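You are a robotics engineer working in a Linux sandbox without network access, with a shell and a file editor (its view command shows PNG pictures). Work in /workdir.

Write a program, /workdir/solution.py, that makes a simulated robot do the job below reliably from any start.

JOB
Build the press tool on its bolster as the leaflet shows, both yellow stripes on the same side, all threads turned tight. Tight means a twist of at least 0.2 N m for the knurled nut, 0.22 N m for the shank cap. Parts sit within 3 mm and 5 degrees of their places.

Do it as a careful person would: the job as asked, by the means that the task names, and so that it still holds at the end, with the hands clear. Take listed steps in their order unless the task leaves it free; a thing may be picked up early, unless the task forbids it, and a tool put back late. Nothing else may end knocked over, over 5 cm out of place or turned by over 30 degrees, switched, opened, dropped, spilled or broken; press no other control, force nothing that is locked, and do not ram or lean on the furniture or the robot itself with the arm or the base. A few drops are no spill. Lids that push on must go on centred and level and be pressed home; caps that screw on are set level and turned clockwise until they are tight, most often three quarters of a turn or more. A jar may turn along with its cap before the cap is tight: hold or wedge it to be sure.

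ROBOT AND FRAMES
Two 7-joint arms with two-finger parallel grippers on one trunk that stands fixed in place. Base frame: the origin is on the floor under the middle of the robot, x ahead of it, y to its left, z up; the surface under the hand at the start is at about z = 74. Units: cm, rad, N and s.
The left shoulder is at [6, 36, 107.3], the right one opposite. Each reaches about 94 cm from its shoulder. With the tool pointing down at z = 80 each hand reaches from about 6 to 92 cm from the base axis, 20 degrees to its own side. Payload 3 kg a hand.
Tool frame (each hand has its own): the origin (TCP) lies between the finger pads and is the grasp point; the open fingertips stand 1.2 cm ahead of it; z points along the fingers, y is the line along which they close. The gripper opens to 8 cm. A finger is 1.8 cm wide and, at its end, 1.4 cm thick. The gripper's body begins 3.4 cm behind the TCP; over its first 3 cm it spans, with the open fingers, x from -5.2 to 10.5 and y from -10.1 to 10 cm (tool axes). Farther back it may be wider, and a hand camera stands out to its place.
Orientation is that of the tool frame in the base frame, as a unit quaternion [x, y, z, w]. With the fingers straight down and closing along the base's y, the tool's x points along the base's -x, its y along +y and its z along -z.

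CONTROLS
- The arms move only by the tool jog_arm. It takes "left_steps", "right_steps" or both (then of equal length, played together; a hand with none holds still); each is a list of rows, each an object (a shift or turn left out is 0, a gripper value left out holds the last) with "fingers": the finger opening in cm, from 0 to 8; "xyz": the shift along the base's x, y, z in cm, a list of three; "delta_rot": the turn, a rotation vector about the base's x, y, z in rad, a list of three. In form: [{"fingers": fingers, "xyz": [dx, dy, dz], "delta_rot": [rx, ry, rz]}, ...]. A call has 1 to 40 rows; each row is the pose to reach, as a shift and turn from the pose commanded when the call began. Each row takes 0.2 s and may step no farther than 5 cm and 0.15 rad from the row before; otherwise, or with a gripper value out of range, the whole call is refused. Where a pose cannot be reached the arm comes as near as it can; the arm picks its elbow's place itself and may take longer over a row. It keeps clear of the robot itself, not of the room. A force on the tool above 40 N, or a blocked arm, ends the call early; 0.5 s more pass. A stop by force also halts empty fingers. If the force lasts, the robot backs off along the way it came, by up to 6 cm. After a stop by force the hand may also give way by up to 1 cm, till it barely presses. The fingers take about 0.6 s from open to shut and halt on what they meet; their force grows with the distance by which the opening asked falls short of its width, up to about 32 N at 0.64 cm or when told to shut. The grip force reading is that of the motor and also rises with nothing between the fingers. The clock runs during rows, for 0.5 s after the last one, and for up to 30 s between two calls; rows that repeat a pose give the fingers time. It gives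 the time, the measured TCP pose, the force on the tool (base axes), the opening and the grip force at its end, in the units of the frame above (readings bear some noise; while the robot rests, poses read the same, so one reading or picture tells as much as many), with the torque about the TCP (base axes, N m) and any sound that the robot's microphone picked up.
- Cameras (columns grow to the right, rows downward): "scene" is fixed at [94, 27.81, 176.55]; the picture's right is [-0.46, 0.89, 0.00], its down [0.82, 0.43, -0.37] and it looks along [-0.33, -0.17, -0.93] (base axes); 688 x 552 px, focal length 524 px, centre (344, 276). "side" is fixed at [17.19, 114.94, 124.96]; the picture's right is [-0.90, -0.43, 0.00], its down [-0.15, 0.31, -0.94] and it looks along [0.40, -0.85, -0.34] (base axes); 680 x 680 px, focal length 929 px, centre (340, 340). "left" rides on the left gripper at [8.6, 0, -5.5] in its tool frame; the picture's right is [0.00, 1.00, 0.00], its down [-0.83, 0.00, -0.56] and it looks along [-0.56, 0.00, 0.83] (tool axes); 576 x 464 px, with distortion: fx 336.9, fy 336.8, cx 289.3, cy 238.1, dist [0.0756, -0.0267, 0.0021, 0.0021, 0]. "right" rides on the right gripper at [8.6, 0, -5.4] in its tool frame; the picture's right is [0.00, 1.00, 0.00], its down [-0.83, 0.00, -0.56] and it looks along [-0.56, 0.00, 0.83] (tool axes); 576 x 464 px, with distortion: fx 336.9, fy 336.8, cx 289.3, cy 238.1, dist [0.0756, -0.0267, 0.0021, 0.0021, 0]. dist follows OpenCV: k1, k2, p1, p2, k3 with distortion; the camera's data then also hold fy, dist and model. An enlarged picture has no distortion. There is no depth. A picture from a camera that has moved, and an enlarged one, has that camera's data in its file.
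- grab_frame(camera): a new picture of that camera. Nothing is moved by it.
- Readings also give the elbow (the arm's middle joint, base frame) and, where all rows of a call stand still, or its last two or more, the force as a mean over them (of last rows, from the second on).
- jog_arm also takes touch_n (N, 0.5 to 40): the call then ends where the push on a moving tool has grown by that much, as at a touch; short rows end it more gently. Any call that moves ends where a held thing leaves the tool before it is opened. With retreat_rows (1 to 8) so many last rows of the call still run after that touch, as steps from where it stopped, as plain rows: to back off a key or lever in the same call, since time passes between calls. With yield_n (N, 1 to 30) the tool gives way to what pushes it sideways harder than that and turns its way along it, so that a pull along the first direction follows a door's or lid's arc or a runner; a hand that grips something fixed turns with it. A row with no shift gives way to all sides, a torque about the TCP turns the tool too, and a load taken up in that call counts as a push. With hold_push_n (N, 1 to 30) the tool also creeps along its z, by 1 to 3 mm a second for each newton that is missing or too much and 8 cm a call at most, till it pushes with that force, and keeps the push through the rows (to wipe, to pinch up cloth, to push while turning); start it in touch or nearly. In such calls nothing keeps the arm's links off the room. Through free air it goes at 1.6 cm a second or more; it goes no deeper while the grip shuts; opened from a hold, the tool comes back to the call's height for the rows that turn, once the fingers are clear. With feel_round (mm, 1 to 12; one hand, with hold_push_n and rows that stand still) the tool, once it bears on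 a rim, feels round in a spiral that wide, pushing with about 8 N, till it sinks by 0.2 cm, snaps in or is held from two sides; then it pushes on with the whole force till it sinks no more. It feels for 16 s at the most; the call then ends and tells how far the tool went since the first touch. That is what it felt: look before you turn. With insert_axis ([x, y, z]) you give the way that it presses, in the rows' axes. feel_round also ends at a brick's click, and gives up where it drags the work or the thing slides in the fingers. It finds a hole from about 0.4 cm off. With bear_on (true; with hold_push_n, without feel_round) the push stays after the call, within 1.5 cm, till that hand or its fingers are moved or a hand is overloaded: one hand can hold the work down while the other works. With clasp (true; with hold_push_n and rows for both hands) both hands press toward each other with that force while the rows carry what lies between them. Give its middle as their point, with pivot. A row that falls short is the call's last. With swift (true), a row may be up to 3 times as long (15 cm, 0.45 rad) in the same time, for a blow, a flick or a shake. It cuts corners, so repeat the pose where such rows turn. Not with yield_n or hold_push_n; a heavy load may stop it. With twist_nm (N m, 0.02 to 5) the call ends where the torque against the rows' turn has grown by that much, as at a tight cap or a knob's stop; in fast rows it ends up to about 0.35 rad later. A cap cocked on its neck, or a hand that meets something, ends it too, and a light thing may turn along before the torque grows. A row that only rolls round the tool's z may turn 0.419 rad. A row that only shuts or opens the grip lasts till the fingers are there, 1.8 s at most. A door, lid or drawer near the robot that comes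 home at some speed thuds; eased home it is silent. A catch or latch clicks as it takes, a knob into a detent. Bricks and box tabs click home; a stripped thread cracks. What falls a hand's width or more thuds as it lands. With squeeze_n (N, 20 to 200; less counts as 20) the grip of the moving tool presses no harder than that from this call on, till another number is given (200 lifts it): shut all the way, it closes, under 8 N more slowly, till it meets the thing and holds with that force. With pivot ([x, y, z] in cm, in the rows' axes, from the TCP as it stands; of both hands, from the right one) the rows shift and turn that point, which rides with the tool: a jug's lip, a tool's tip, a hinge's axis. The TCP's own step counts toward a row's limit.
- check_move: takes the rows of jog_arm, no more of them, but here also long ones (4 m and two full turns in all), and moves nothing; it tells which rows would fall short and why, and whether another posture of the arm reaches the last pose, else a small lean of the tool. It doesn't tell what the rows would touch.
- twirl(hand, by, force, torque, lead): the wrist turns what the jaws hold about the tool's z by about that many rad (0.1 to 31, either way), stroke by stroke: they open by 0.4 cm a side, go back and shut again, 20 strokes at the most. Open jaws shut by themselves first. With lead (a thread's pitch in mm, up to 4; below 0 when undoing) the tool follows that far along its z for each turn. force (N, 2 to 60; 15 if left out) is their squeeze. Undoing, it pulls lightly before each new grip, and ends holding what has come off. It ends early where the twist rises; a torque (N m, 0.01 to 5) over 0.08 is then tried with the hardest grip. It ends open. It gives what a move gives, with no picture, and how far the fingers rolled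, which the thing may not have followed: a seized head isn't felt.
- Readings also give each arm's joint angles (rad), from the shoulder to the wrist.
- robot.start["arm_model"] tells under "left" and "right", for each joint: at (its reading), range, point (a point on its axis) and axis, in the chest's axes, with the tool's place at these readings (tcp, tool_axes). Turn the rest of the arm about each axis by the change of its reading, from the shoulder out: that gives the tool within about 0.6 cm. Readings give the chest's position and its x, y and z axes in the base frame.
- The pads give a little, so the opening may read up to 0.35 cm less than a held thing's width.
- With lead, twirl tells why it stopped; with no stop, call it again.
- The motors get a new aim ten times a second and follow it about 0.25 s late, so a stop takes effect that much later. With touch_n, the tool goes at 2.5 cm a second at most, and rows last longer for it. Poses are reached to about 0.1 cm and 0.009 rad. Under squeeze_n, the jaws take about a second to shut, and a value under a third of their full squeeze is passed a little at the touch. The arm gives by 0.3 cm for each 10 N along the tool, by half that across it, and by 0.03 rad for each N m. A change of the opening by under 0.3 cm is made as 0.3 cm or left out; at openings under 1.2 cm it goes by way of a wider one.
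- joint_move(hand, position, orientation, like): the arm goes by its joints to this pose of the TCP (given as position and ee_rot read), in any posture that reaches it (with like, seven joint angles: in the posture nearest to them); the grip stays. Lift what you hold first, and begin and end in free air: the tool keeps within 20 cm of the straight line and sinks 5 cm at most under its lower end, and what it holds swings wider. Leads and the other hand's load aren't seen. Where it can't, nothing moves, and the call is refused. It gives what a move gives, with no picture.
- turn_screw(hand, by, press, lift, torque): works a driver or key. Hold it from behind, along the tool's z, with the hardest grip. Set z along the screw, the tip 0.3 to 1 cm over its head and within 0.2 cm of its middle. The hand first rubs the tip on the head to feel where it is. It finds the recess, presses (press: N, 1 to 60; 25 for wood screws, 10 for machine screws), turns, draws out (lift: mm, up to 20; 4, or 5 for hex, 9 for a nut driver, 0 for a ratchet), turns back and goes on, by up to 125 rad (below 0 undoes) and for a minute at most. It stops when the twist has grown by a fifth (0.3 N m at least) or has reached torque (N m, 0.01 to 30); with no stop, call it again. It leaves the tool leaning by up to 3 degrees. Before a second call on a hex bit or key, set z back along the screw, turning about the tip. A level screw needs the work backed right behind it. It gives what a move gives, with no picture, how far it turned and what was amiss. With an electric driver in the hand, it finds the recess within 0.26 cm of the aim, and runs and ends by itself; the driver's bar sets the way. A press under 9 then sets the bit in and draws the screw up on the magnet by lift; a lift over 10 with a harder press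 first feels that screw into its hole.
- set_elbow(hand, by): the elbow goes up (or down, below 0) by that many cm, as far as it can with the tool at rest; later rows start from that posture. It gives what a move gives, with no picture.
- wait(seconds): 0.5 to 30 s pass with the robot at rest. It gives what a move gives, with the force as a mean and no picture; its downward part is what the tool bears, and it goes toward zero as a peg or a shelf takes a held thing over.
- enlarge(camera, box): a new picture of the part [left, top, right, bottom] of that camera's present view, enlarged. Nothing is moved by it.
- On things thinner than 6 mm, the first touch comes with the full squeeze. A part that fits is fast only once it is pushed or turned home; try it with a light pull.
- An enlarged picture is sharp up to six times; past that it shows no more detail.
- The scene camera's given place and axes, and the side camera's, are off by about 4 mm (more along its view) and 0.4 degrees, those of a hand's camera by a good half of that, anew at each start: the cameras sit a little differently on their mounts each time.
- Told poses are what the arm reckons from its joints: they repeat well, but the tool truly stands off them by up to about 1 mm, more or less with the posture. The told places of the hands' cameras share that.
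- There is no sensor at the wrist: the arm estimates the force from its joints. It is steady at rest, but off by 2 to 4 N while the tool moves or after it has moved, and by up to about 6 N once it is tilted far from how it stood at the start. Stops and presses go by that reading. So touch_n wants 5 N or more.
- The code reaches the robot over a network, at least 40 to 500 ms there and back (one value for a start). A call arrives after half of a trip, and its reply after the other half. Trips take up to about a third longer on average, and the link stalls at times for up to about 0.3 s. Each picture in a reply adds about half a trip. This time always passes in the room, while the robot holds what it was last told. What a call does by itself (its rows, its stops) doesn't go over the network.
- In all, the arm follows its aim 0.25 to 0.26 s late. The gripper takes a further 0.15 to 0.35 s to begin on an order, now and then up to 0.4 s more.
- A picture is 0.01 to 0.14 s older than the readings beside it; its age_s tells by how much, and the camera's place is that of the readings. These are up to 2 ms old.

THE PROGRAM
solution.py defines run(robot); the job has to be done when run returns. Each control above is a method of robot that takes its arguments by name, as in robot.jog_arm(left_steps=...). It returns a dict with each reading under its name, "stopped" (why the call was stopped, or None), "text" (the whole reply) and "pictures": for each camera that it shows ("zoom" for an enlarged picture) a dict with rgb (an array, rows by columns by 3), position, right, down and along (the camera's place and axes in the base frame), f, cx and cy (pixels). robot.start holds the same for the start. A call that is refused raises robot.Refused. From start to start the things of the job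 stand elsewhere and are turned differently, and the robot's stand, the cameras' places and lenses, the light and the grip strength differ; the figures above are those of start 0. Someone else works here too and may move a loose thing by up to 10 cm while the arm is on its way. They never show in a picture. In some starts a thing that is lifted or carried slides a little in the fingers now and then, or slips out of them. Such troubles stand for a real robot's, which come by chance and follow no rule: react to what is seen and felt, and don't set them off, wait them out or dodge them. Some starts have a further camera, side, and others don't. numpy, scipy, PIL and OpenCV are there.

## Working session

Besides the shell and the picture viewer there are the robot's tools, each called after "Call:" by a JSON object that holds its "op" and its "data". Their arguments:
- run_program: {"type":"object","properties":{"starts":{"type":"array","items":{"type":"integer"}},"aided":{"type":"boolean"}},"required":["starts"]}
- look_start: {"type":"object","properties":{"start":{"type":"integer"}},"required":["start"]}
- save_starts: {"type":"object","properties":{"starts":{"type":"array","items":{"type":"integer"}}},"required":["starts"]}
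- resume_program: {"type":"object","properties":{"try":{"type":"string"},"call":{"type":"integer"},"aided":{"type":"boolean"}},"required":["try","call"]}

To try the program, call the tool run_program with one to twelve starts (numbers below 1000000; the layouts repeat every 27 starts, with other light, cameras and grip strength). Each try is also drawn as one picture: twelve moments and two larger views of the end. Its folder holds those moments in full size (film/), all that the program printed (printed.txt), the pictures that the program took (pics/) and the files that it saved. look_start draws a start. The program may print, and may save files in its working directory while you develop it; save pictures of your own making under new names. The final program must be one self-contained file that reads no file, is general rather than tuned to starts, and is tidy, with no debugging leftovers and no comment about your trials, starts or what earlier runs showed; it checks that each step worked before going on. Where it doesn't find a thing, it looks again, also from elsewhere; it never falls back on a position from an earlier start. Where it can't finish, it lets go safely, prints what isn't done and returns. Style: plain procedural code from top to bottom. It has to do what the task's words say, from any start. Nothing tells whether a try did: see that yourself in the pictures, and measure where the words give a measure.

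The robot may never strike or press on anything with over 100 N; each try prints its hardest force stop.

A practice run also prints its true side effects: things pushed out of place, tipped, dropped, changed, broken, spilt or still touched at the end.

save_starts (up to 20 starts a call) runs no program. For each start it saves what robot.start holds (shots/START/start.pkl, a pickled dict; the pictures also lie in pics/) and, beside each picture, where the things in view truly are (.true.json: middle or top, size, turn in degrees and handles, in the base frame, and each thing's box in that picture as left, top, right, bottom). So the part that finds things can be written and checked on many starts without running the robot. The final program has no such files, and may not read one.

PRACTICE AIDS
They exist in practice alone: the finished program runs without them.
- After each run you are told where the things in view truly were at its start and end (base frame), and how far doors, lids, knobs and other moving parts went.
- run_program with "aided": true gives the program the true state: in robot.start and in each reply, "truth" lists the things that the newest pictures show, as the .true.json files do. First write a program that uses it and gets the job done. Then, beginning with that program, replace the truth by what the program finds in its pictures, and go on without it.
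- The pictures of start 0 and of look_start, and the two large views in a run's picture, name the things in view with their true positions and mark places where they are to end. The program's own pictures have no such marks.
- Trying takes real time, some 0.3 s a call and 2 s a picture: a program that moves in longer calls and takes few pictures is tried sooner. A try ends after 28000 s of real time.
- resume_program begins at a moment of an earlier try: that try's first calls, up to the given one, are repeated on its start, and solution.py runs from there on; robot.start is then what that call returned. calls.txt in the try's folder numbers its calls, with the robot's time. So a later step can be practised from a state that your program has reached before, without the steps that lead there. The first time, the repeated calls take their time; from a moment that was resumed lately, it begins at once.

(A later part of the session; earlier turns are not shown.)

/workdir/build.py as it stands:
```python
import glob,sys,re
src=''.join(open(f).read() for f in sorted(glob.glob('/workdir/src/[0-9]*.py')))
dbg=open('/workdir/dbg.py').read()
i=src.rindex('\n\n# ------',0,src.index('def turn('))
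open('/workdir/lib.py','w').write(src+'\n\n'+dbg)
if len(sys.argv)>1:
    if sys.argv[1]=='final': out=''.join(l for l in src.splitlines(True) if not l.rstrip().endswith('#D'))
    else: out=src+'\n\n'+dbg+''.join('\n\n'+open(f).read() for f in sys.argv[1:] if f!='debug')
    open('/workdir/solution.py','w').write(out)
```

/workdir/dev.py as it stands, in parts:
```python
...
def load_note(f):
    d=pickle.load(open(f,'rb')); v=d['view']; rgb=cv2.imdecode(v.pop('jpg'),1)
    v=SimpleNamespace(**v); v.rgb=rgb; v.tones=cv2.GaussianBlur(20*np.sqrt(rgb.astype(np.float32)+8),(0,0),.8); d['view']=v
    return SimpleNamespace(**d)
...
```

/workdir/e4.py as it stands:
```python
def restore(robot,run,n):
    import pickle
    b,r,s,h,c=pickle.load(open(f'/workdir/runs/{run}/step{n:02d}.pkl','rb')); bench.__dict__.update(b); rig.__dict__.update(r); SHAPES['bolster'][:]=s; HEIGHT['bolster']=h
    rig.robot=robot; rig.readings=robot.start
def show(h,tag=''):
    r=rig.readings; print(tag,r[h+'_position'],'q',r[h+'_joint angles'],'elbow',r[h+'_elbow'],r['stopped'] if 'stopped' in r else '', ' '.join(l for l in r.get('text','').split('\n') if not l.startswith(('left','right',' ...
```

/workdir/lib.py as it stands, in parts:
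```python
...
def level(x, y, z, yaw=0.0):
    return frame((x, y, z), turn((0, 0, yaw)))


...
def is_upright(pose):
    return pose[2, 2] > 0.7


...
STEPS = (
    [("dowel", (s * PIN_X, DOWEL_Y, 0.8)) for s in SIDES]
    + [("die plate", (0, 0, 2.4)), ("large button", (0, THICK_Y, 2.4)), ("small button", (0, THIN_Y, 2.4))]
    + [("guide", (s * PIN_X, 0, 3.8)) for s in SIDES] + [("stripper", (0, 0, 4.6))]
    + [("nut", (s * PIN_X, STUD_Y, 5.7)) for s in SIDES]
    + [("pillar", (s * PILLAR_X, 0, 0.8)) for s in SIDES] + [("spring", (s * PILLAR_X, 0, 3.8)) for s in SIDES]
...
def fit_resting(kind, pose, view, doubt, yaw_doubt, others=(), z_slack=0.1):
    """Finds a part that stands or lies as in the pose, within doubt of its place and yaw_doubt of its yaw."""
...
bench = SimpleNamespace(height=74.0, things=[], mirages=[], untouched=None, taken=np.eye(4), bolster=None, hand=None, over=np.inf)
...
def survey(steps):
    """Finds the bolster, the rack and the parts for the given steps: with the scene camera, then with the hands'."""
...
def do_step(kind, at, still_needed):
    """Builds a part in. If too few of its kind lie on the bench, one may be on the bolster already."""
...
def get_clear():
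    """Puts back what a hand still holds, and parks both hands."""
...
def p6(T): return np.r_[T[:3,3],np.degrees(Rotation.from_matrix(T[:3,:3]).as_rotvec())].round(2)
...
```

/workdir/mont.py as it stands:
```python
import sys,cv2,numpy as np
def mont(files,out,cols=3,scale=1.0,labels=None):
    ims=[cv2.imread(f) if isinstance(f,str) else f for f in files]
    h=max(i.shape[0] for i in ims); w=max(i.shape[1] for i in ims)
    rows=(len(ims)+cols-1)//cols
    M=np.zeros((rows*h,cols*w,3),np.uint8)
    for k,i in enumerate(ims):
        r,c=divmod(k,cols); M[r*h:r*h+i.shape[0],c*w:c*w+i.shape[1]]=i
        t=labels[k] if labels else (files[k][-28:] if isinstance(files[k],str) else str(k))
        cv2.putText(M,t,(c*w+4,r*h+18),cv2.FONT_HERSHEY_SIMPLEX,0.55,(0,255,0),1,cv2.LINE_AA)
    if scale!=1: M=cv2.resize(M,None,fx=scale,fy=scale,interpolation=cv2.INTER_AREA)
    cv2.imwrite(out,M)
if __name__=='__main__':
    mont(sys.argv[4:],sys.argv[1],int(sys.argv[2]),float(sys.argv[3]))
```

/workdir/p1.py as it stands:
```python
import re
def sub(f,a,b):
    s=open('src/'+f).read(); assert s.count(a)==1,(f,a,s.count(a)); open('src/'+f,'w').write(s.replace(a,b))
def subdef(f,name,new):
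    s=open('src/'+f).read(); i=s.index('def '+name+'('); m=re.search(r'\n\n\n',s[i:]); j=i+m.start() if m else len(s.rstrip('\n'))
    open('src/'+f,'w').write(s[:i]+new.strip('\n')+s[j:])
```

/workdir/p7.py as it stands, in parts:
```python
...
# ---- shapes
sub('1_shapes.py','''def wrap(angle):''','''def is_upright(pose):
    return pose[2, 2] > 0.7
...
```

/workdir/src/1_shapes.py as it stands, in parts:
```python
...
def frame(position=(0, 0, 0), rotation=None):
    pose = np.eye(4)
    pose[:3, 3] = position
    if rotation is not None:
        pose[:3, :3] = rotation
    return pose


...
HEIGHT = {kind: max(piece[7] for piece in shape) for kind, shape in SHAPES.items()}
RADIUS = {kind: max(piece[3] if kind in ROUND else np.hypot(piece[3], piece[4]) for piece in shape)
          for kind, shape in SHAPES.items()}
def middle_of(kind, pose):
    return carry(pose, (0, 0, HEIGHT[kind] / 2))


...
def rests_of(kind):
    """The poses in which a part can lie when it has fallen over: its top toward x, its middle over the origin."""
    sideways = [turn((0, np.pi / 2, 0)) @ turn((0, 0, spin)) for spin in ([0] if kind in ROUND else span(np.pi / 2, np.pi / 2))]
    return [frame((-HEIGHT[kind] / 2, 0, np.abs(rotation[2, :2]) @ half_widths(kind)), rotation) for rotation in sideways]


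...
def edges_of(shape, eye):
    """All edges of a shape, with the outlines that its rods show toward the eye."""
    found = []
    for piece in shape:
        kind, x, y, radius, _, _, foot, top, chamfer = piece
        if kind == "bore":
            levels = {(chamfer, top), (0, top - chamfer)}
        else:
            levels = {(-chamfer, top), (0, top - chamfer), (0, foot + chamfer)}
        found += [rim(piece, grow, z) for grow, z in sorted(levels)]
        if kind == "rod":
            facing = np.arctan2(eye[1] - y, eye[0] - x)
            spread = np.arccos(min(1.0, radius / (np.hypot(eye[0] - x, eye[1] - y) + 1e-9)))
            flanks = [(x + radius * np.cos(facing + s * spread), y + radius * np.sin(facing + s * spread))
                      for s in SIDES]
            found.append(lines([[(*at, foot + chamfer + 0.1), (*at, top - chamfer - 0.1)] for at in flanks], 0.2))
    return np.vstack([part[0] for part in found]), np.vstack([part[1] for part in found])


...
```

Call:
{"op": "resume_program", "data": {"try": "036_start31", "call": 231, "aided": true}}

```text
start 31: the program ran to its end; ended at 503 s after 117 calls; force stops 0; side effects: pt spring1 on the floor; picture: runs/037_start31/film.png
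truly, at the start (base frame, cm): die set bolster middle [69.7, -3.6, 77.5], turned 166.0 degrees; guide pillar middle [78.6, 26.7, 80.5], turned -95.0 degrees; dowel pin middle [77.8, 18.0, 77.1], turned -95.0 degrees; strip guide middle [81.8, 43.6, 74.4], turned 166.0 degrees; urethane spring middle [77.4, -23.6, 76.5], turned 124.0 degrees; guide pillar middle [78.2, 22.3, 80.5], turned -95.0 degrees; dowel pin middle [77.5, 14.4, 77.1], turned -95.0 degrees; strip guide middle [53.5, 27.0, 74.4], turned 118.0 degrees; urethane spring middle [50.7, -6.1, 76.5], turned 160.0 degrees; die plate middle [59.2, 17.5, 74.7], turned 54.0 degrees; stripper plate middle [69.9, -16.2, 74.5], turned -167.0 degrees; punch plate middle [56.0, -29.7, 75.4], turned 31.0 degrees; small die button middle [54.9, 7.7, 74.7], turned 71.0 degrees; thin punch middle [77.2, 10.8, 78.7], turned -95.0 degrees; large die button middle [50.7, 13.4, 74.7], turned -89.0 degrees; thick punch middle [76.8, 6.8, 78.7], turned -95.0 degrees
truly, at the end (base frame, cm): die set bolster middle [69.7, -3.6, 77.5], turned 166.0 degrees; guide pillar middle [78.4, 26.7, 80.5], turned -98.0 degrees; dowel pin middle [77.7, 18.0, 77.1], turned -91.0 degrees; strip guide middle [81.7, 43.7, 74.4], turned 168.0 degrees; urethane spring middle [77.4, -23.6, 76.5], turned 124.0 degrees; guide pillar middle [78.1, 22.2, 80.5], turned -95.0 degrees; dowel pin middle [77.4, 14.4, 77.1], turned -95.0 degrees; strip guide middle [53.5, 27.0, 74.4], turned 118.0 degrees; urethane spring middle [18.0, -48.0, 1.4], turned 167.0 degrees; die plate middle [59.1, 17.5, 74.7], turned 52.0 degrees; stripper plate middle [70.1, -16.0, 74.5], turned -168.0 degrees; punch plate middle [56.0, -29.5, 75.4], turned 37.0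 degrees; small die button middle [60.4, 35.9, 74.7], turned -160.0 degrees; thin punch middle [77.1, 10.8, 78.7], turned -87.0 degrees; large die button middle [65.9, 27.9, 74.7], turned 133.0 degrees; thick punch middle [76.8, 6.8, 78.7], turned -90.0 degrees
(0.0, '036_start31')
[('leaflet', array([99.1,  4.2])), ('nut', array([ 58.5, -40.3])), ('large button', array([52.5, 12.6])), ('small button', array([56.1,  8.5]))] 20
took [59.29, -40.86, 79.3] q [-0.639, 0.831, 0.567, 1.719, -0.237, 1.319, 0.449] elbow [31.2, -49.1, 123.5] None 
put [70.17, -33.83, 80.01] q [-0.792, 0.878, 0.747, 2.002, -0.534, 0.274, -0.675] elbow [29.8, -52.11, 122.91] None 
nut set at [ 70.    -34.     74.037] True
took [51.8, 12.74, 79.1] q [0.937, 0.588, -0.639, 2.386, -1.103, -0.34, 1.225] elbow [23.6, 20.41, 129.92] None 
put [66.06, 28.0, 79.88] q [0.075, 0.628, 0.192, 1.983, -1.307, 0.827, -0.817] elbow [30.89, 32.6, 128.09] None 
large button set at [66.    28.    74.037] True
took [56.82, 8.77, 79.05] q [-0.216, 0.787, 0.665, 1.904, -0.195, 0.853, -2.112] elbow [33.4, 36.8, 124.99] None 
put [60.46, 35.86, 79.64] q [-0.017, 0.833, 0.108, 1.545, -0.257, 1.513, -0.157] elbow [34.91, 35.6, 122.5] None 
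small button set at [60.    36.    74.037] True
```

```bash
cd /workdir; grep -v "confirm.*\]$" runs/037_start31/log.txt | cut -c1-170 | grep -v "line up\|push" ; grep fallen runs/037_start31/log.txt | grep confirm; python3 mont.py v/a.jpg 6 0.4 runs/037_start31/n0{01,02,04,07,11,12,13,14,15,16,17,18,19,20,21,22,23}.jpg
```

```text
   leaflet [99.066  4.09  86.996] 0.69
[1] fallen nut [  57.28    9.15   75.15 -154.55] d [   0.48    0.65    1.24  113.17   25.56 -113.17] q 0.35 rt 323
[2] fallen nut [ 58.39 -40.42  75.15 -23.47] d [ -1.91   0.28   1.24  18.41  88.63 -18.41] q 0.76 rt 325
[3] fallen nut [ 50.92  12.95  75.15 -20.35] d [ -0.78   1.75   1.23  15.97  88.97 -15.97] q 0.52 rt 326
[4] fallen large button [56.07  7.96 75.02 25.77] d [ -0.73  -0.54   1.1  -20.21  88.34  20.21] q 0.43 rt 330
[5] fallen large button [ 52.46  12.55  75.02 158.24] d [   0.86    1.45    1.1  -115.37   22.17  115.37] q 0.75 rt 331
[6] fallen large button [ 51.15  13.07  75.02 -21.67] d [ -1.45  -0.03   1.1   17.    88.83 -17.  ] q 0.78 rt 332
[7] fallen small button [56.02  8.41 74.62 30.16] d [ -0.78  -0.09   0.7  -23.64  87.73  23.64] q 0.87 rt 336
[8] fallen small button [  57.37    8.83   74.62 -151.68] d [   0.47    1.73    0.7   111.43   28.11 -111.43] q 0.61 rt 337
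[9] fallen small button [56.02  8.41 74.62 29.98] d [ -0.68  -1.49   0.7  -23.49  87.76  23.49] q 0.83 rt 338
[10] sight bolster [ 69.62  -3.53  74.04 166.19] d [0.07 0.07 0.12 0.   0.   0.33] q 0.79 rt 345
== survey 20 things, height 74.04
[11] sight nut [ 58.55 -40.6   75.31 -23.16] d [ 0.1  -0.25  0.04  0.    0.    0.52] q 0.53 rt 350
== take nut right tilt 36 cost 5.7 fallen, put tilt 25
[12] sight nut [ 58.55 -40.54  75.37 -23.62] d [-0.01  0.06  0.05 -0.   -0.   -0.46] q 0.47 rt 355
gripped nut 0.07 r t 398.8 p [59.32, -40.87, 75.73] F [-0.9, 0.1, 1.5] Tz 0.04 w 2.44 34.1 | 
[13] held nut [ 70.18 -33.9   76.99  50.38] d [-0.01 -0.02 -0.05 -0.15 -0.45  0.25] q 0.54 rt 374
down r t 409.7 p [70.18, -33.79, 75.68] F [-2.9, 0.3, 0.9] Tz 0.06 w 2.44 34.5 | 
[14] sight nut [ 69.77 -34.06  74.1   -0.  ] d [-0.23 -0.06  0.06  0.    0.   -0.  ] q 0.81 rt 381
[15] sight large button [ 52.44  12.48  75.16 158.65] d [-0.09 -0.14  0.02  0.    0.    0.22] q 0.73 rt 395
== take large button left tilt 23 cost 5.7 fallen, put tilt 38
[16] sight large button [ 52.43  12.45  75.15 158.66] d [-0.01 -0.03 -0.01 -0.    0.    0.01] q 0.63 rt 400
gripped large button 0.06 l t 442.4 p [51.77, 12.76, 75.57] F [0.3, -3.1, -0.1] Tz 0.1 w 2.1 33.5 | 
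[17] held large button [66.13 28.12 77.28 60.3 ] d [ 0.05  0.01  0.14 -3.04  0.22  0.62] q 0.51 rt 416
down l t 454.1 p [66.06, 28.03, 75.56] F [-1.8, -3.0, 3.9] Tz 0.06 w 2.1 34.1 | 
[18] sight large button [65.89 27.89 74.08  0.  ] d [-0.11 -0.11  0.04  0.    0.    0.  ] q 0.70 rt 426
[19] sight small button [56.15  8.31 74.76 30.25] d [ 0.06 -0.18  0.02  0.    0.    0.66] q 0.69 rt 433
== take small button left tilt 23 cost 6.7 fallen, put tilt 44
[20] sight small button [56.19  8.38 74.73 30.28] d [ 0.03  0.07 -0.03  0.    0.    0.03] q 0.69 rt 439
gripped small button 0.06 l t 477.7 p [56.84, 8.7, 75.56] F [-0.7, -2.8, -0.9] Tz -0.01 w 1.29 33.6 | 
[21] held small button [ 59.89  36.04  76.99 159.94] d [-0.05  0.02  0.09  0.76  0.9   0.19] q 0.50 rt 453
down l t 490.5 p [60.4, 35.89, 75.53] F [0.1, -1.2, -1.8] Tz -0.02 w 1.29 34.2 | 
[22] sight small button [60.44 35.89 74.07 -0.  ] d [ 0.44 -0.11  0.04  0.    0.   -0.  ] q 0.58 rt 461
   confirm nut [57.3  9.1] fallen ['0.35']
   confirm nut [ 58.4 -40.4] fallen ['0.76']
   confirm nut [50.9 12.9] fallen ['0.53']
   confirm large button [56.1  8. ] fallen ['0.42']
   confirm large button [52.5 12.6] fallen ['0.78']
   confirm large button [51.2 13.1] fallen ['0.74']
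   confirm small button [56.   8.4] fallen ['0.85']
   confirm small button [57.4  8.8] fallen ['0.83']
   confirm small button [56.   8.4] fallen ['0.87'][ WARN:0@0.041] global loadsave.cpp:275 findDecoder imread_('runs/037_start31/n023.jpg'): can't open/read file: check file path/integrity
Traceback (most recent call last):
  File "/workdir/mont.py", line 14, in <module>
    mont(sys.argv[4:],sys.argv[1],int(sys.argv[2]),float(sys.argv[3]))
    ~~~~^^^^^^^^^^^^^^^^^^^^^^^^^^^^^^^^^^^^^^^^^^^^^^^^^^^^^^^^^^^^^^
  File "/workdir/mont.py", line 4, in mont
    h=max(i.shape[0] for i in ims); w=max(i.shape[1] for i in ims)
  File "/workdir/mont.py", line 4, in <genexpr>
    h=max(i.shape[0] for i in ims); w=max(i.shape[1] for i in ims)
          ^^^^^^^
AttributeError: 'NoneType' object has no attribute 'shape'
```

View /workdir/v/a.jpg

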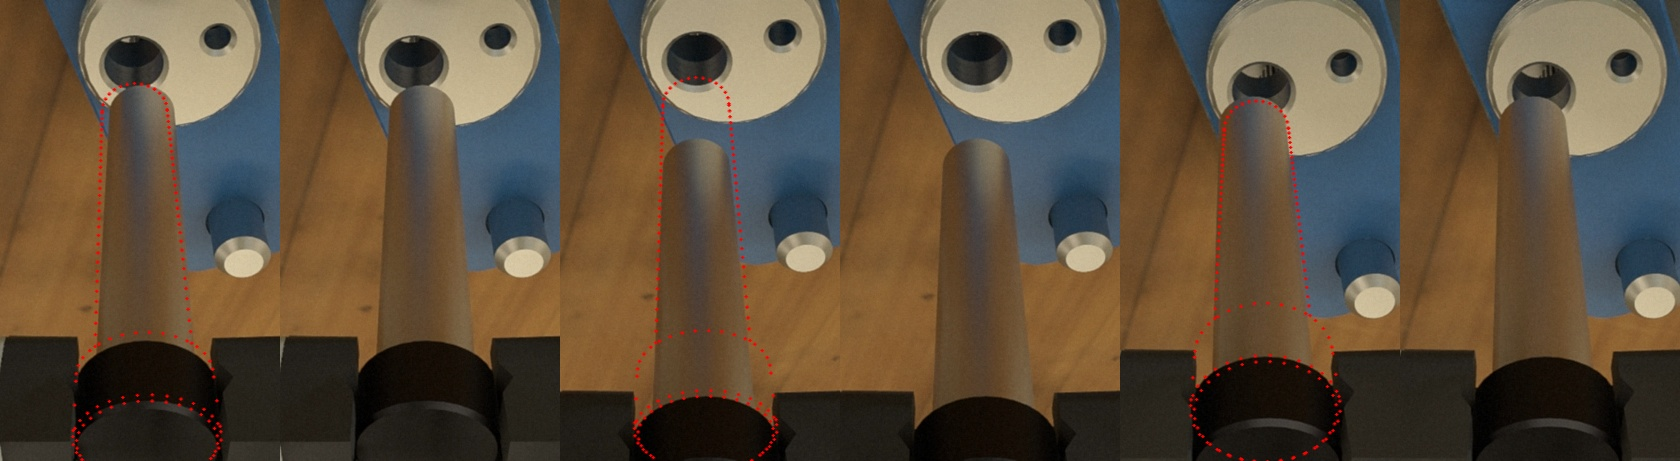

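```bash
cd /workdir && python3 mont.py v/a.jpg 5 0.55 runs/037_start31/n0{02,05,07,11,12,13,14,15,17,22}.jpg
```

```text
(no output)
```

View /workdir/v/a.jpg

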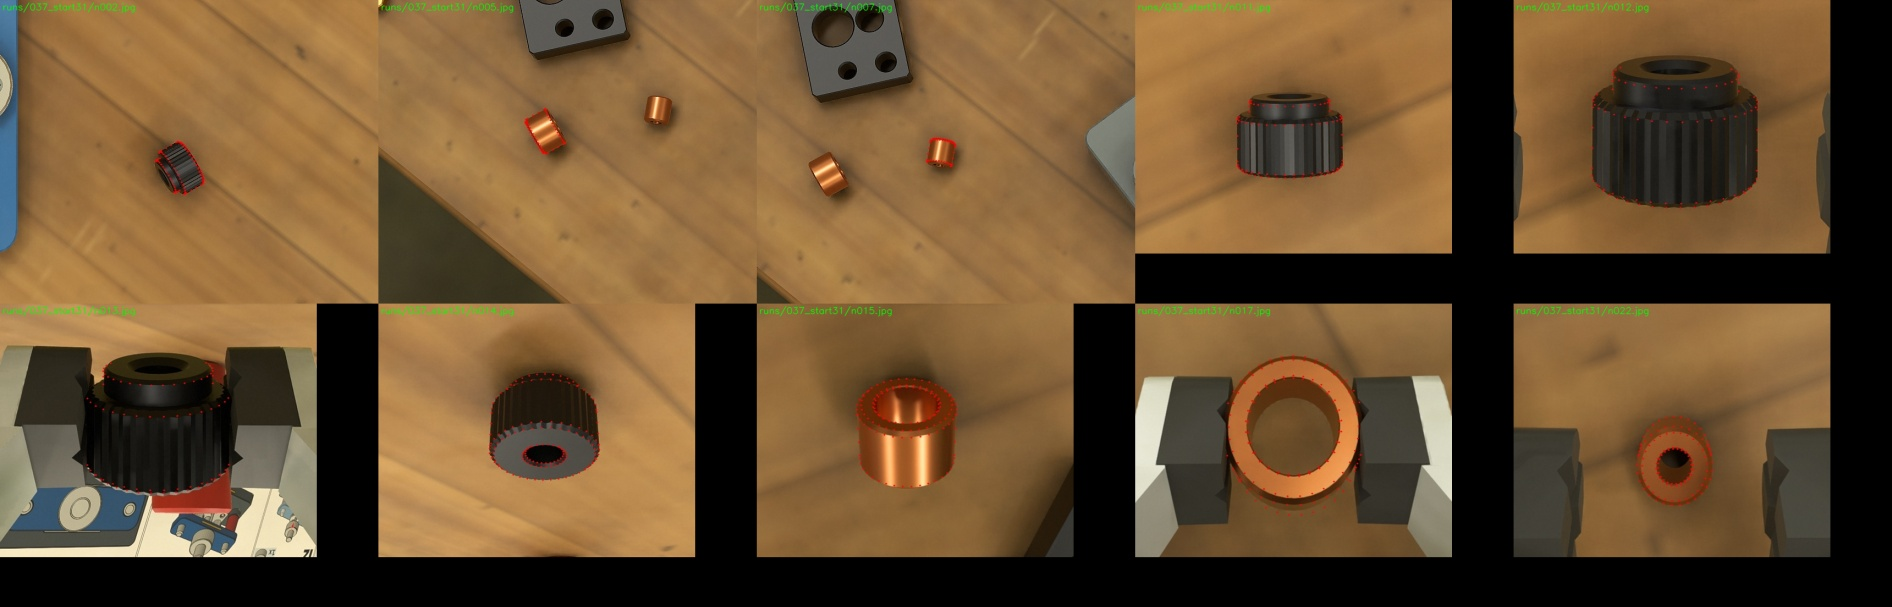

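Call:
{"op": "resume_program", "data": {"try": "036_start40", "call": 224, "aided": true}}

```text
start 40: the program ran to its end; ended at 456 s after 69 calls; force stops 0; side effects: none; picture: runs/038_start40/film.png
truly, at the start (base frame, cm): die set bolster middle [60.7, 16.6, 77.5], turned 89.0 degrees; guide pillar middle [81.0, 48.7, 80.5], turned -89.0 degrees; dowel pin middle [81.2, 39.9, 77.1], turned -89.0 degrees; strip guide middle [63.9, 52.2, 74.4], turned 41.0 degrees; urethane spring middle [65.9, -25.4, 76.5], turned -76.0 degrees; guide pillar middle [81.1, 44.2, 80.5], turned -89.0 degrees; dowel pin middle [81.3, 36.3, 77.1], turned -89.0 degrees; strip guide middle [72.3, 54.5, 74.4], turned 94.0 degrees; urethane spring middle [61.5, 4.1, 76.5], turned -14.0 degrees; die plate middle [68.7, 41.0, 74.7], turned -77.0 degrees; stripper plate middle [80.2, -8.5, 74.5], turned 165.0 degrees; punch plate middle [62.1, -14.8, 75.4], turned -26.0 degrees; small die button middle [82.0, 13.3, 74.7], turned -67.0 degrees; thin punch middle [81.4, 32.7, 78.7], turned -89.0 degrees; large die button middle [67.2, 31.4, 74.7], turned -151.0 degrees; thick punch middle [81.5, 28.7, 78.7], turned -89.0 degrees
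truly, at the end (base frame, cm): 
(0.0, '036_start40')
[('leaflet', array([96.9, 11.2])), ('spring', array([60.9,  3.3]))] 21
took [58.08, 0.49, 79.07] q [0.415, 0.661, 0.168, 2.114, -0.112, -0.017, -0.162] elbow [29.1, -24.29, 127.2] None 
put [53.45, -24.67, 82.91] q [0.295, 0.661, 0.099, 1.799, -0.419, 1.524, -0.26] elbow [30.5, -27.69, 127.2] None 
spring set at [ 54.    -24.     74.083] True
```

Call:
{"op": "resume_program", "data": {"try": "036_start44", "call": 225, "aided": true}}

```text
start 44: the program ran to its end; ended at 522 s after 89 calls; force stops 0; side effects: none; picture: runs/039_start44/film.png
truly, at the start (base frame, cm): die set bolster middle [68.9, 4.8, 77.5], turned 127.0 degrees; guide pillar middle [81.3, 41.1, 80.5], turned -86.0 degrees; dowel pin middle [81.9, 32.3, 77.1], turned -86.0 degrees; strip guide middle [51.0, 18.9, 74.4], turned 43.0 degrees; urethane spring middle [76.5, -35.4, 76.5], turned 147.0 degrees; guide pillar middle [81.6, 36.6, 80.5], turned -86.0 degrees; dowel pin middle [82.1, 28.7, 77.1], turned -86.0 degrees; strip guide middle [70.4, 32.0, 74.4], turned 162.0 degrees; urethane spring middle [69.8, -38.3, 76.5], turned -77.0 degrees; die plate middle [69.3, 41.4, 74.7], turned 86.0 degrees; stripper plate middle [48.4, -5.5, 74.5], turned -80.0 degrees; punch plate middle [51.9, -26.3, 75.4], turned 103.0 degrees; small die button middle [57.1, -0.5, 74.7], turned -56.0 degrees; thin punch middle [82.3, 25.1, 78.7], turned -86.0 degrees; large die button middle [51.6, 29.7, 74.7], turned -158.0 degrees; thick punch middle [82.6, 21.2, 78.7], turned -86.0 degrees
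truly, at the end (base frame, cm): die set bolster middle [68.9, 4.8, 77.5], turned 127.0 degrees; guide pillar middle [81.3, 41.1, 80.5], turned -86.0 degrees; dowel pin middle [81.9, 32.3, 77.1], turned -86.0 degrees; strip guide middle [51.0, 18.9, 74.4], turned 43.0 degrees; urethane spring middle [76.5, -35.4, 76.5], turned 147.0 degrees; guide pillar middle [81.6, 36.6, 80.5], turned -86.0 degrees; dowel pin middle [82.1, 28.8, 77.1], turned -86.0 degrees; strip guide middle [70.4, 32.0, 74.4], turned 162.0 degrees; urethane spring middle [66.0, -20.0, 76.5], turned -60.0 degrees; die plate middle [69.3, 41.1, 74.7], turned 86.0 degrees; stripper plate middle [48.2, -6.2, 74.5], turned -77.0 degrees; punch plate middle [51.9, -26.4, 75.4], turned 101.0 degrees; small die button middle [52.1, 7.4, 74.7], turned -57.0 degrees; thin punch middle [82.4, 25.1, 78.7], turned -93.0 degrees; large die button middle [51.9, 30.7, 74.7], turned -158.0 degrees; thick punch middle [82.6, 21.2, 78.7], turned -87.0 degrees
(0.0, '036_start44')
[('leaflet', array([98.3,  6.5])), ('spring', array([ 75.8, -43.4]))] 21
took [72.95, -40.95, 79.05] q [-0.298, 1.077, 0.236, 1.105, 0.077, 1.433, 0.557] elbow [36.8, -43.49, 115.21] None 
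put [57.65, -10.75, 80.56] q [0.138, 0.763, 0.459, 1.709, -0.597, 1.267, -0.215] elbow [32.39, -28.6, 124.99] None 
spring set at [59.378 -7.254 75.423] False
took [57.83, -10.63, 79.09] q [0.833, 1.005, 0.054, 1.253, -0.654, 1.246, -0.834] elbow [26.6, 12.7, 117.3] None 
put [66.03, -20.83, 82.98] q [0.346, 1.152, 0.553, 1.187, 0.103, 0.531, -1.143] elbow [34.4, 21.2, 113.7] None 
spring set at [ 66.    -20.     74.023] True
```

Call:
{"op": "resume_program", "data": {"try": "036_start59", "call": 237, "aided": true}}

```text
start 59: the program ran to its end; ended at 502 s after 62 calls; force stops 0; side effects: none; picture: runs/040_start59/film.png
truly, at the start (base frame, cm): die set bolster middle [68.8, 6.5, 77.5], turned -89.0 degrees; guide pillar middle [79.1, 38.8, 80.5], turned -88.0 degrees; dowel pin middle [79.5, 30.0, 77.1], turned -88.0 degrees; strip guide middle [58.3, 20.9, 74.4], turned 89.0 degrees; urethane spring middle [57.2, -29.8, 76.5], turned 68.0 degrees; guide pillar middle [79.3, 34.3, 80.5], turned -88.0 degrees; dowel pin middle [79.6, 26.4, 77.1], turned -88.0 degrees; strip guide middle [67.1, 50.6, 74.4], turned 121.0 degrees; urethane spring middle [70.6, -8.2, 76.5], turned -172.0 degrees; die plate middle [54.0, 34.1, 74.7], turned 107.0 degrees; stripper plate middle [52.6, -9.2, 74.5], turned -141.0 degrees; punch plate middle [80.0, -15.0, 75.4], turned -85.0 degrees; small die button middle [72.0, 35.7, 74.7], turned -137.0 degrees; thin punch middle [79.8, 22.8, 78.7], turned -88.0 degrees; large die button middle [72.1, 43.5, 74.7], turned 94.0 degrees; thick punch middle [79.9, 18.8, 78.7], turned -88.0 degrees
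truly, at the end (base frame, cm): 
(0.0, '036_start59')
[('leaflet', array([99.4, 10.5])), ('spring', array([75.2, -6. ]))] 21
took [71.56, -7.44, 79.08] q [0.674, 1.033, -0.033, 1.281, -0.874, 0.682, -1.433] elbow [30.71, 16.72, 116.41] None 
put [54.15, 3.25, 82.93] q [-0.393, 0.754, 0.958, 2.302, 0.555, -0.014, -1.649] elbow [31.8, 39.3, 127.11] None 
spring set at [54.     4.    74.015] True
```

```bash
cd /workdir; grep -n enlarge runs/029_start89/calls.txt | head -14; ls runs/029_start89/pics | head -30; sed -n 160,172p runs/029_start89/calls.txt; grep -n "TROUBLE" -B6 runs/029_start89/log.txt | head -20 | cut -c1-200
```

```text
3:3 3.0 s enlarge
4:4 3.4 s enlarge
7:7 6.7 s enlarge
8:8 7.1 s enlarge
11:11 11.0 s enlarge
12:12 11.4 s enlarge
15:15 14.8 s enlarge
16:16 15.2 s enlarge
19:19 22.9 s enlarge
20:20 23.3 s enlarge
21:21 23.7 s enlarge
22:22 24.1 s enlarge
23:23 33.0 s enlarge
24:24 34.1 s enlarge
000_left.json
000_left.png
000_right.json
000_right.png
000_scene.json
000_scene.png
000_side.json
000_side.png
003_zoom.json
003_zoom.png
004_zoom.json
004_zoom.png
008_zoom.json
008_zoom.png
009_zoom.json
009_zoom.png
013_zoom.json
013_zoom.png
014_zoom.json
014_zoom.png
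017_zoom.json
017_zoom.png
018_zoom.json
018_zoom.png
022_zoom.json
022_zoom.png
023_zoom.json
023_zoom.png
024_zoom.json
024_zoom.png
160 263.9 s jog_arm
161 268.3 s jog_arm
162 268.6 s enlarge
163 270.7 s jog_arm
164 276.2 s jog_arm
165 276.4 s enlarge
166 278.8 s jog_arm
167 280.6 s jog_arm
168 282.6 s jog_arm
169 284.5 s jog_arm
170 285.9 s jog_arm
171 290.4 s jog_arm
172 290.7 s enlarge
89-[14] sight bolster [ 71.3   -3.32  74.01 -59.51] d [ 0.   -0.01 -0.02 -0.13 -0.12  0.02] q 0.84 rt 456
90-[15] seated dowel [ 71.29  -6.46  74.79 -59.51] d [-0.    0.   -0.02 -0.44 -0.11  0.  ] q 0.64 rt 458
91-==== step 2 die plate t 200.7 call 124
92-[16] sight die plate [ 67.4   15.95  74.06 -82.24] d [ 0.08  0.11  0.09  0.02 -0.14 -0.12] q 0.85 rt 472
93-== take die plate left tilt 0 cost 3.1
94-[17] sight die plate [ 67.8   16.05  74.06 -79.34] d [0.4  0.1  0.   0.   0.   2.91] q 0.05 rt 481
95:!!!! TROUBLE die plate the die plate is not where it was t 219.9 call 131
--
118-== survey 19 things, height 73.91
119-==== step 2 die plate t 258.6 call 159
120-[19] sight die plate [ 59.47  12.43  74.05 -91.33] d [ 0.08  0.09  0.14 -0.25  0.   -0.11] q 0.83 rt 564
121-== take die plate left tilt 0 cost 1.4
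122-[20] sight die plate [ 59.45  12.46  74.06 -91.36] d [-0.02  0.03  0.01 -0.12 -0.05 -0.04] q 0.83 rt 571
123-gripped die plate 0.07 l t 280.6 p [59.4, 12.45, 75.39] F [-0.7, 0.0, 0.7] Tz -0.18 w 5.59 28.3 | 
124:!!!! TROUBLE die plate stopped in row 6 (left hand): the held thing left the tool; the commanded pose is now the measured one t 284.5 call 169
--
152-   confirm die plate [ 92.8 -60.9] ['0.12', '0.09']
153-   confirm die plate [ 84.8 -19.3] ['0.09', '0.08']
154-== survey 18 things, height 73.90
155-==== step 2 die plate t 379.5 call 214
```

```bash
cd /workdir && cat > e7.py <<'EOF'
def run(robot):
    restore(robot,'029_start89',2)
    t=[cv2.imread('/workdir/runs/029_start89/pics/%03d_zoom.png'%n)[:,:,::-1] for n in (22,23,24,25)]
    rgb=np.vstack([np.hstack(t[:2]),np.hstack(t[2:])]); bench.untouched=cv2.GaussianBlur(20*np.sqrt(rgb.astype(np.float32)+8),(0,0),.8)
    bench.taken=level(59.45,12.46,74,np.radians(-91.4)); bench.things=[t for t in bench.things if t.kind!='die plate']
    get_clear(); survey(STEPS[2:])
    print([(t.kind,p6(t.pose)) for t in bench.things if not is_upright(t.pose)],len(bench.things))
    do_step(*STEPS[2],1); get_clear()
EOF
python3 build.py e4.py e7.py
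```

```text
(no output)
```

Call:
{"op": "resume_program", "data": {"try": "029_start89", "call": 169, "aided": true}}

```text
start 89: the program ran to its end; ended at 424 s after 88 calls; force stops 0; side effects: none; picture: runs/041_start89/film.png
truly, at the start (base frame, cm): die set bolster middle [71.2, -3.3, 77.5], turned -60.0 degrees; guide pillar middle [79.8, 32.7, 80.5], turned -97.0 degrees; dowel pin middle [78.7, 23.9, 77.1], turned -97.0 degrees; strip guide middle [91.8, 25.6, 74.4], turned 133.0 degrees; urethane spring middle [48.7, -15.6, 76.5], turned 75.0 degrees; guide pillar middle [79.3, 28.2, 80.5], turned -97.0 degrees; dowel pin middle [78.3, 20.4, 77.1], turned -97.0 degrees; strip guide middle [57.6, 22.2, 74.4], turned -50.0 degrees; urethane spring middle [63.3, -18.6, 76.5], turned -165.0 degrees; die plate middle [67.4, 15.9, 74.7], turned -82.0 degrees; stripper plate middle [68.2, -49.2, 74.5], turned 171.0 degrees; punch plate middle [78.7, -35.8, 75.4], turned -91.0 degrees; small die button middle [84.0, 2.5, 74.7], turned 85.0 degrees; thin punch middle [77.9, 16.8, 78.7], turned -97.0 degrees; large die button middle [52.9, 27.6, 74.7], turned -90.0 degrees; thick punch middle [77.4, 12.8, 78.7], turned -97.0 degrees
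truly, at the end (base frame, cm): die set bolster middle [71.2, -3.3, 77.5], turned -60.0 degrees; guide pillar middle [79.8, 32.7, 80.5], turned -97.0 degrees; dowel pin middle [71.2, -6.5, 77.1], turned -130.0 degrees; strip guide middle [91.8, 25.6, 74.4], turned 133.0 degrees; urethane spring middle [48.7, -15.6, 76.5], turned 75.0 degrees; guide pillar middle [79.3, 28.2, 80.5], turned -97.0 degrees; dowel pin middle [68.5, -1.8, 77.1], turned 71.0 degrees; strip guide middle [57.6, 22.2, 74.4], turned -50.0 degrees; urethane spring middle [63.3, -18.6, 76.5], turned -165.0 degrees; die plate middle [71.3, -3.3, 77.1], turned -60.0 degrees; stripper plate middle [68.2, -49.2, 74.5], turned 171.0 degrees; punch plate middle [78.7, -35.8, 75.4], turned -91.0 degrees; small die button middle [84.0, 2.5, 74.7], turned 85.0 degrees; thin punch middle [77.9, 16.8, 78.7], turned -97.0 degrees; large die button middle [52.9, 27.6, 74.7], turned -90.0 degrees; thick punch middle [77.4, 12.8, 78.7], turned -97.0 degrees
[('leaflet', array([ 98.39,  -5.99,  87.12,   4.73, -59.82,   8.57])), ('die plate', array([ 58.7 ,  12.33,  76.7 , -66.27,  73.77, -73.77]))] 19
```

```bash
cd /workdir && grep -v "line up\|push\|confirm" runs/041_start89/log.txt | cut -c1-180; python3 mont.py v/a.jpg 4 0.7 runs/041_start89/n00{1,5,6,7,8,9}.jpg runs/029_start89/n0{19,20}.jpg
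```

```text
   leaflet [98.393 -6.004 87.118] 0.83
[1] fallen die plate [ 58.7   12.31  76.7  -96.12] d [ -0.6    0.51   2.8  -66.28  73.76 -73.76] q 0.94 rt 262
[2] fallen die plate [59.14 19.95 76.7  40.27] d [ -3.96  -0.45   2.8  -85.94 -31.51  31.51] q 0.32 rt 265
[3] fallen die plate [ 71.16  13.37  76.7  -96.86] d [  2.46   0.57   2.8  -65.9   74.3  -74.3 ] q 0.36 rt 268
[4] sight bolster [ 71.24  -3.32  73.96 -59.51] d [-0.    0.02  0.    0.    0.   -0.09] q 0.76 rt 277
== survey 19 things, height 73.90
[5] sight die plate [ 58.8   12.4   76.75 -96.01] d [ 0.1   0.07  0.05  0.   -0.    0.12] q 0.71 rt 287
== take die plate left tilt 27 cost 4.6 fallen, put tilt 25
[6] sight die plate [ 58.78  12.4   76.81 -96.23] d [-0.01  0.    0.06  0.    0.   -0.22] q 0.87 rt 291
gripped die plate 0.08 l t 352.3 p [59.44, 12.33, 77.26] F [-0.7, 0.1, 1.3] Tz -0.14 w 7.61 28.1 | 
[7] held die plate [ 64.32  36.46  77.91 -39.82] d [-0.01 -0.   -0.02  0.19 -0.04  0.01] q 0.94 rt 310
down l t 366.8 p [64.48, 36.48, 76.53] F [0.8, -0.5, 0.7] Tz -0.21 w 7.61 28.1 | 
[8] sight die plate [ 64.77  36.84  74.03 -40.33] d [ 0.77  0.84  0.13  0.    0.   -0.33] q 0.84 rt 330
== take die plate left tilt 0 cost 1.4 
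[9] sight die plate [ 64.69  36.84  74.07 -40.36] d [-0.07  0.    0.04  0.    0.   -0.03] q 0.81 rt 336
gripped die plate 0.04 l t 390.5 p [64.7, 36.85, 75.35] F [-1.3, 1.1, 2.6] Tz -0.16 w 5.59 27.9 | 
[10] sight bolster [ 71.28  -3.3   74.04 -59.51] d [ 0.05  0.03  0.08  0.    0.   -0.  ] q 0.80 rt 361
[11] held die plate [ 71.24  -3.43  82.94 -59.47] d [ 0.    0.01 -0.05  0.11  0.05 -0.07] q 0.84 rt 365
down l t 408.4 p [71.3, -3.31, 77.8] F [0.0, 0.2, -1.7] Tz -0.27 w 5.59 28.1 | 
   over the seat 0.00
[12] sight bolster [ 71.3   -3.31  74.06 -59.52] d [ 0.02 -0.01  0.02  0.    0.   -0.01] q 0.85 rt 391
[13] seated die plate [ 71.3   -3.31  76.44 -59.84] d [-0.    0.   -0.01 -0.04 -0.11 -0.32] q 0.76 rt 393
```

View /workdir/v/a.jpg

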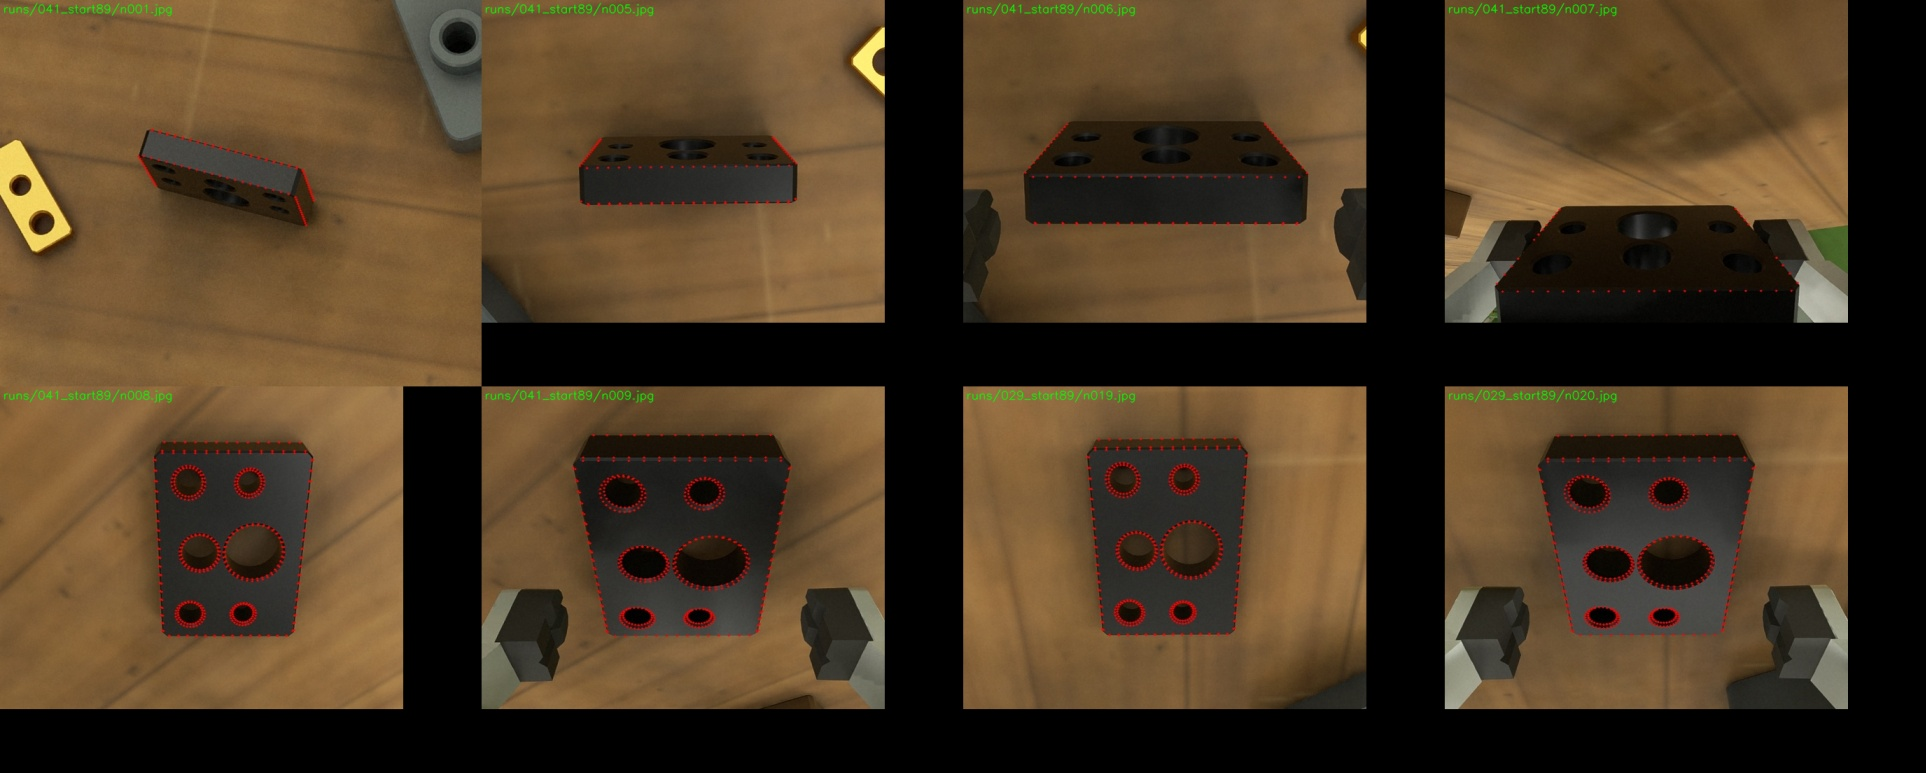

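```bash
cd /workdir && python3 - <<'EOF'
from p1 import *
sub('1_shapes.py','''        if kind == "bore":
            levels = {(chamfer, top), (0, top - chamfer)}
        else:
            levels = {(-chamfer, top), (0, top - chamfer), (0, foot + chamfer)}
''','''        face, below_face = (top, top - chamfer) if eye[2] > foot else (foot, foot + chamfer)
        if kind == "bore":
            levels = {(chamfer, face), (0, below_face)}
        else:
            levels = {(-chamfer, face), (0, top - chamfer), (0, foot + chamfer)}
''')
EOF
python3 build.py && cat > t_fit2.py <<'EOF'
from dev import *
for f,kind in (('runs/041_start89/n001.pkl','die plate'),('runs/037_start31/n002.pkl','nut'),('runs/037_start31/n005.pkl','large button'),('runs/037_start31/n007.pkl','small button'),('runs/037_start31/n007.pkl','nut'),('runs/037_start31/n005.pkl','nut'),('runs/038_start40/n001.pkl','spring')):
    d=load_note(f); size=max(RADIUS[kind],HEIGHT[kind]/2)
    for rest in rests_of(kind):
        p,q=fit_resting(kind,d.before@rest,d.view,1.2+size/3,np.pi,(),1e-4)
        p2,q2=fit_resting(kind,frame(middle_of(kind,p))@level(0,0,0,np.pi)@inv(frame(middle_of(kind,p)))@p,d.view,.5,.08,(),1e-4)
        print(f,kind,p[2,:2].round(1),middle_of(kind,p),'%.0f'%np.degrees(np.arctan2(p[1,2],p[0,2])),'%.2f'%q,'other way %.2f'%q2)
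EOF
python3 t_fit2.py; python3 build.py debug
```

```text
runs/041_start89/n001.pkl die plate [-0. -1.] [59.405 12.241 76.695] 174 0.80 other way 0.79
runs/041_start89/n001.pkl die plate [-1.  0.] [58.896 11.064 77.695] -5 0.45 other way 0.39
runs/041_start89/n001.pkl die plate [-0.  1.] [59.401 12.239 76.695] 174 0.51 other way 0.51
runs/037_start31/n002.pkl nut [-1.  0.] [ 59.103 -40.735  75.153] -23 0.76 other way 0.54
runs/037_start31/n005.pkl large button [-1.  0.] [51.732 12.825 75.018] -18 0.63 other way 0.75
runs/037_start31/n007.pkl small button [-1.  0.] [56.621  8.757 74.618] 30 0.79 other way 0.79
runs/037_start31/n007.pkl nut [-1.  0.] [55.927  9.244 75.153] 124 0.39 other way 0.26
runs/037_start31/n005.pkl nut [-1.  0.] [51.602 12.695 75.153] -23 0.44 other way 0.47
runs/038_start40/n001.pkl spring [-1.  0.] [59.196  1.54  75.468] -133 0.92 other way 0.91
```

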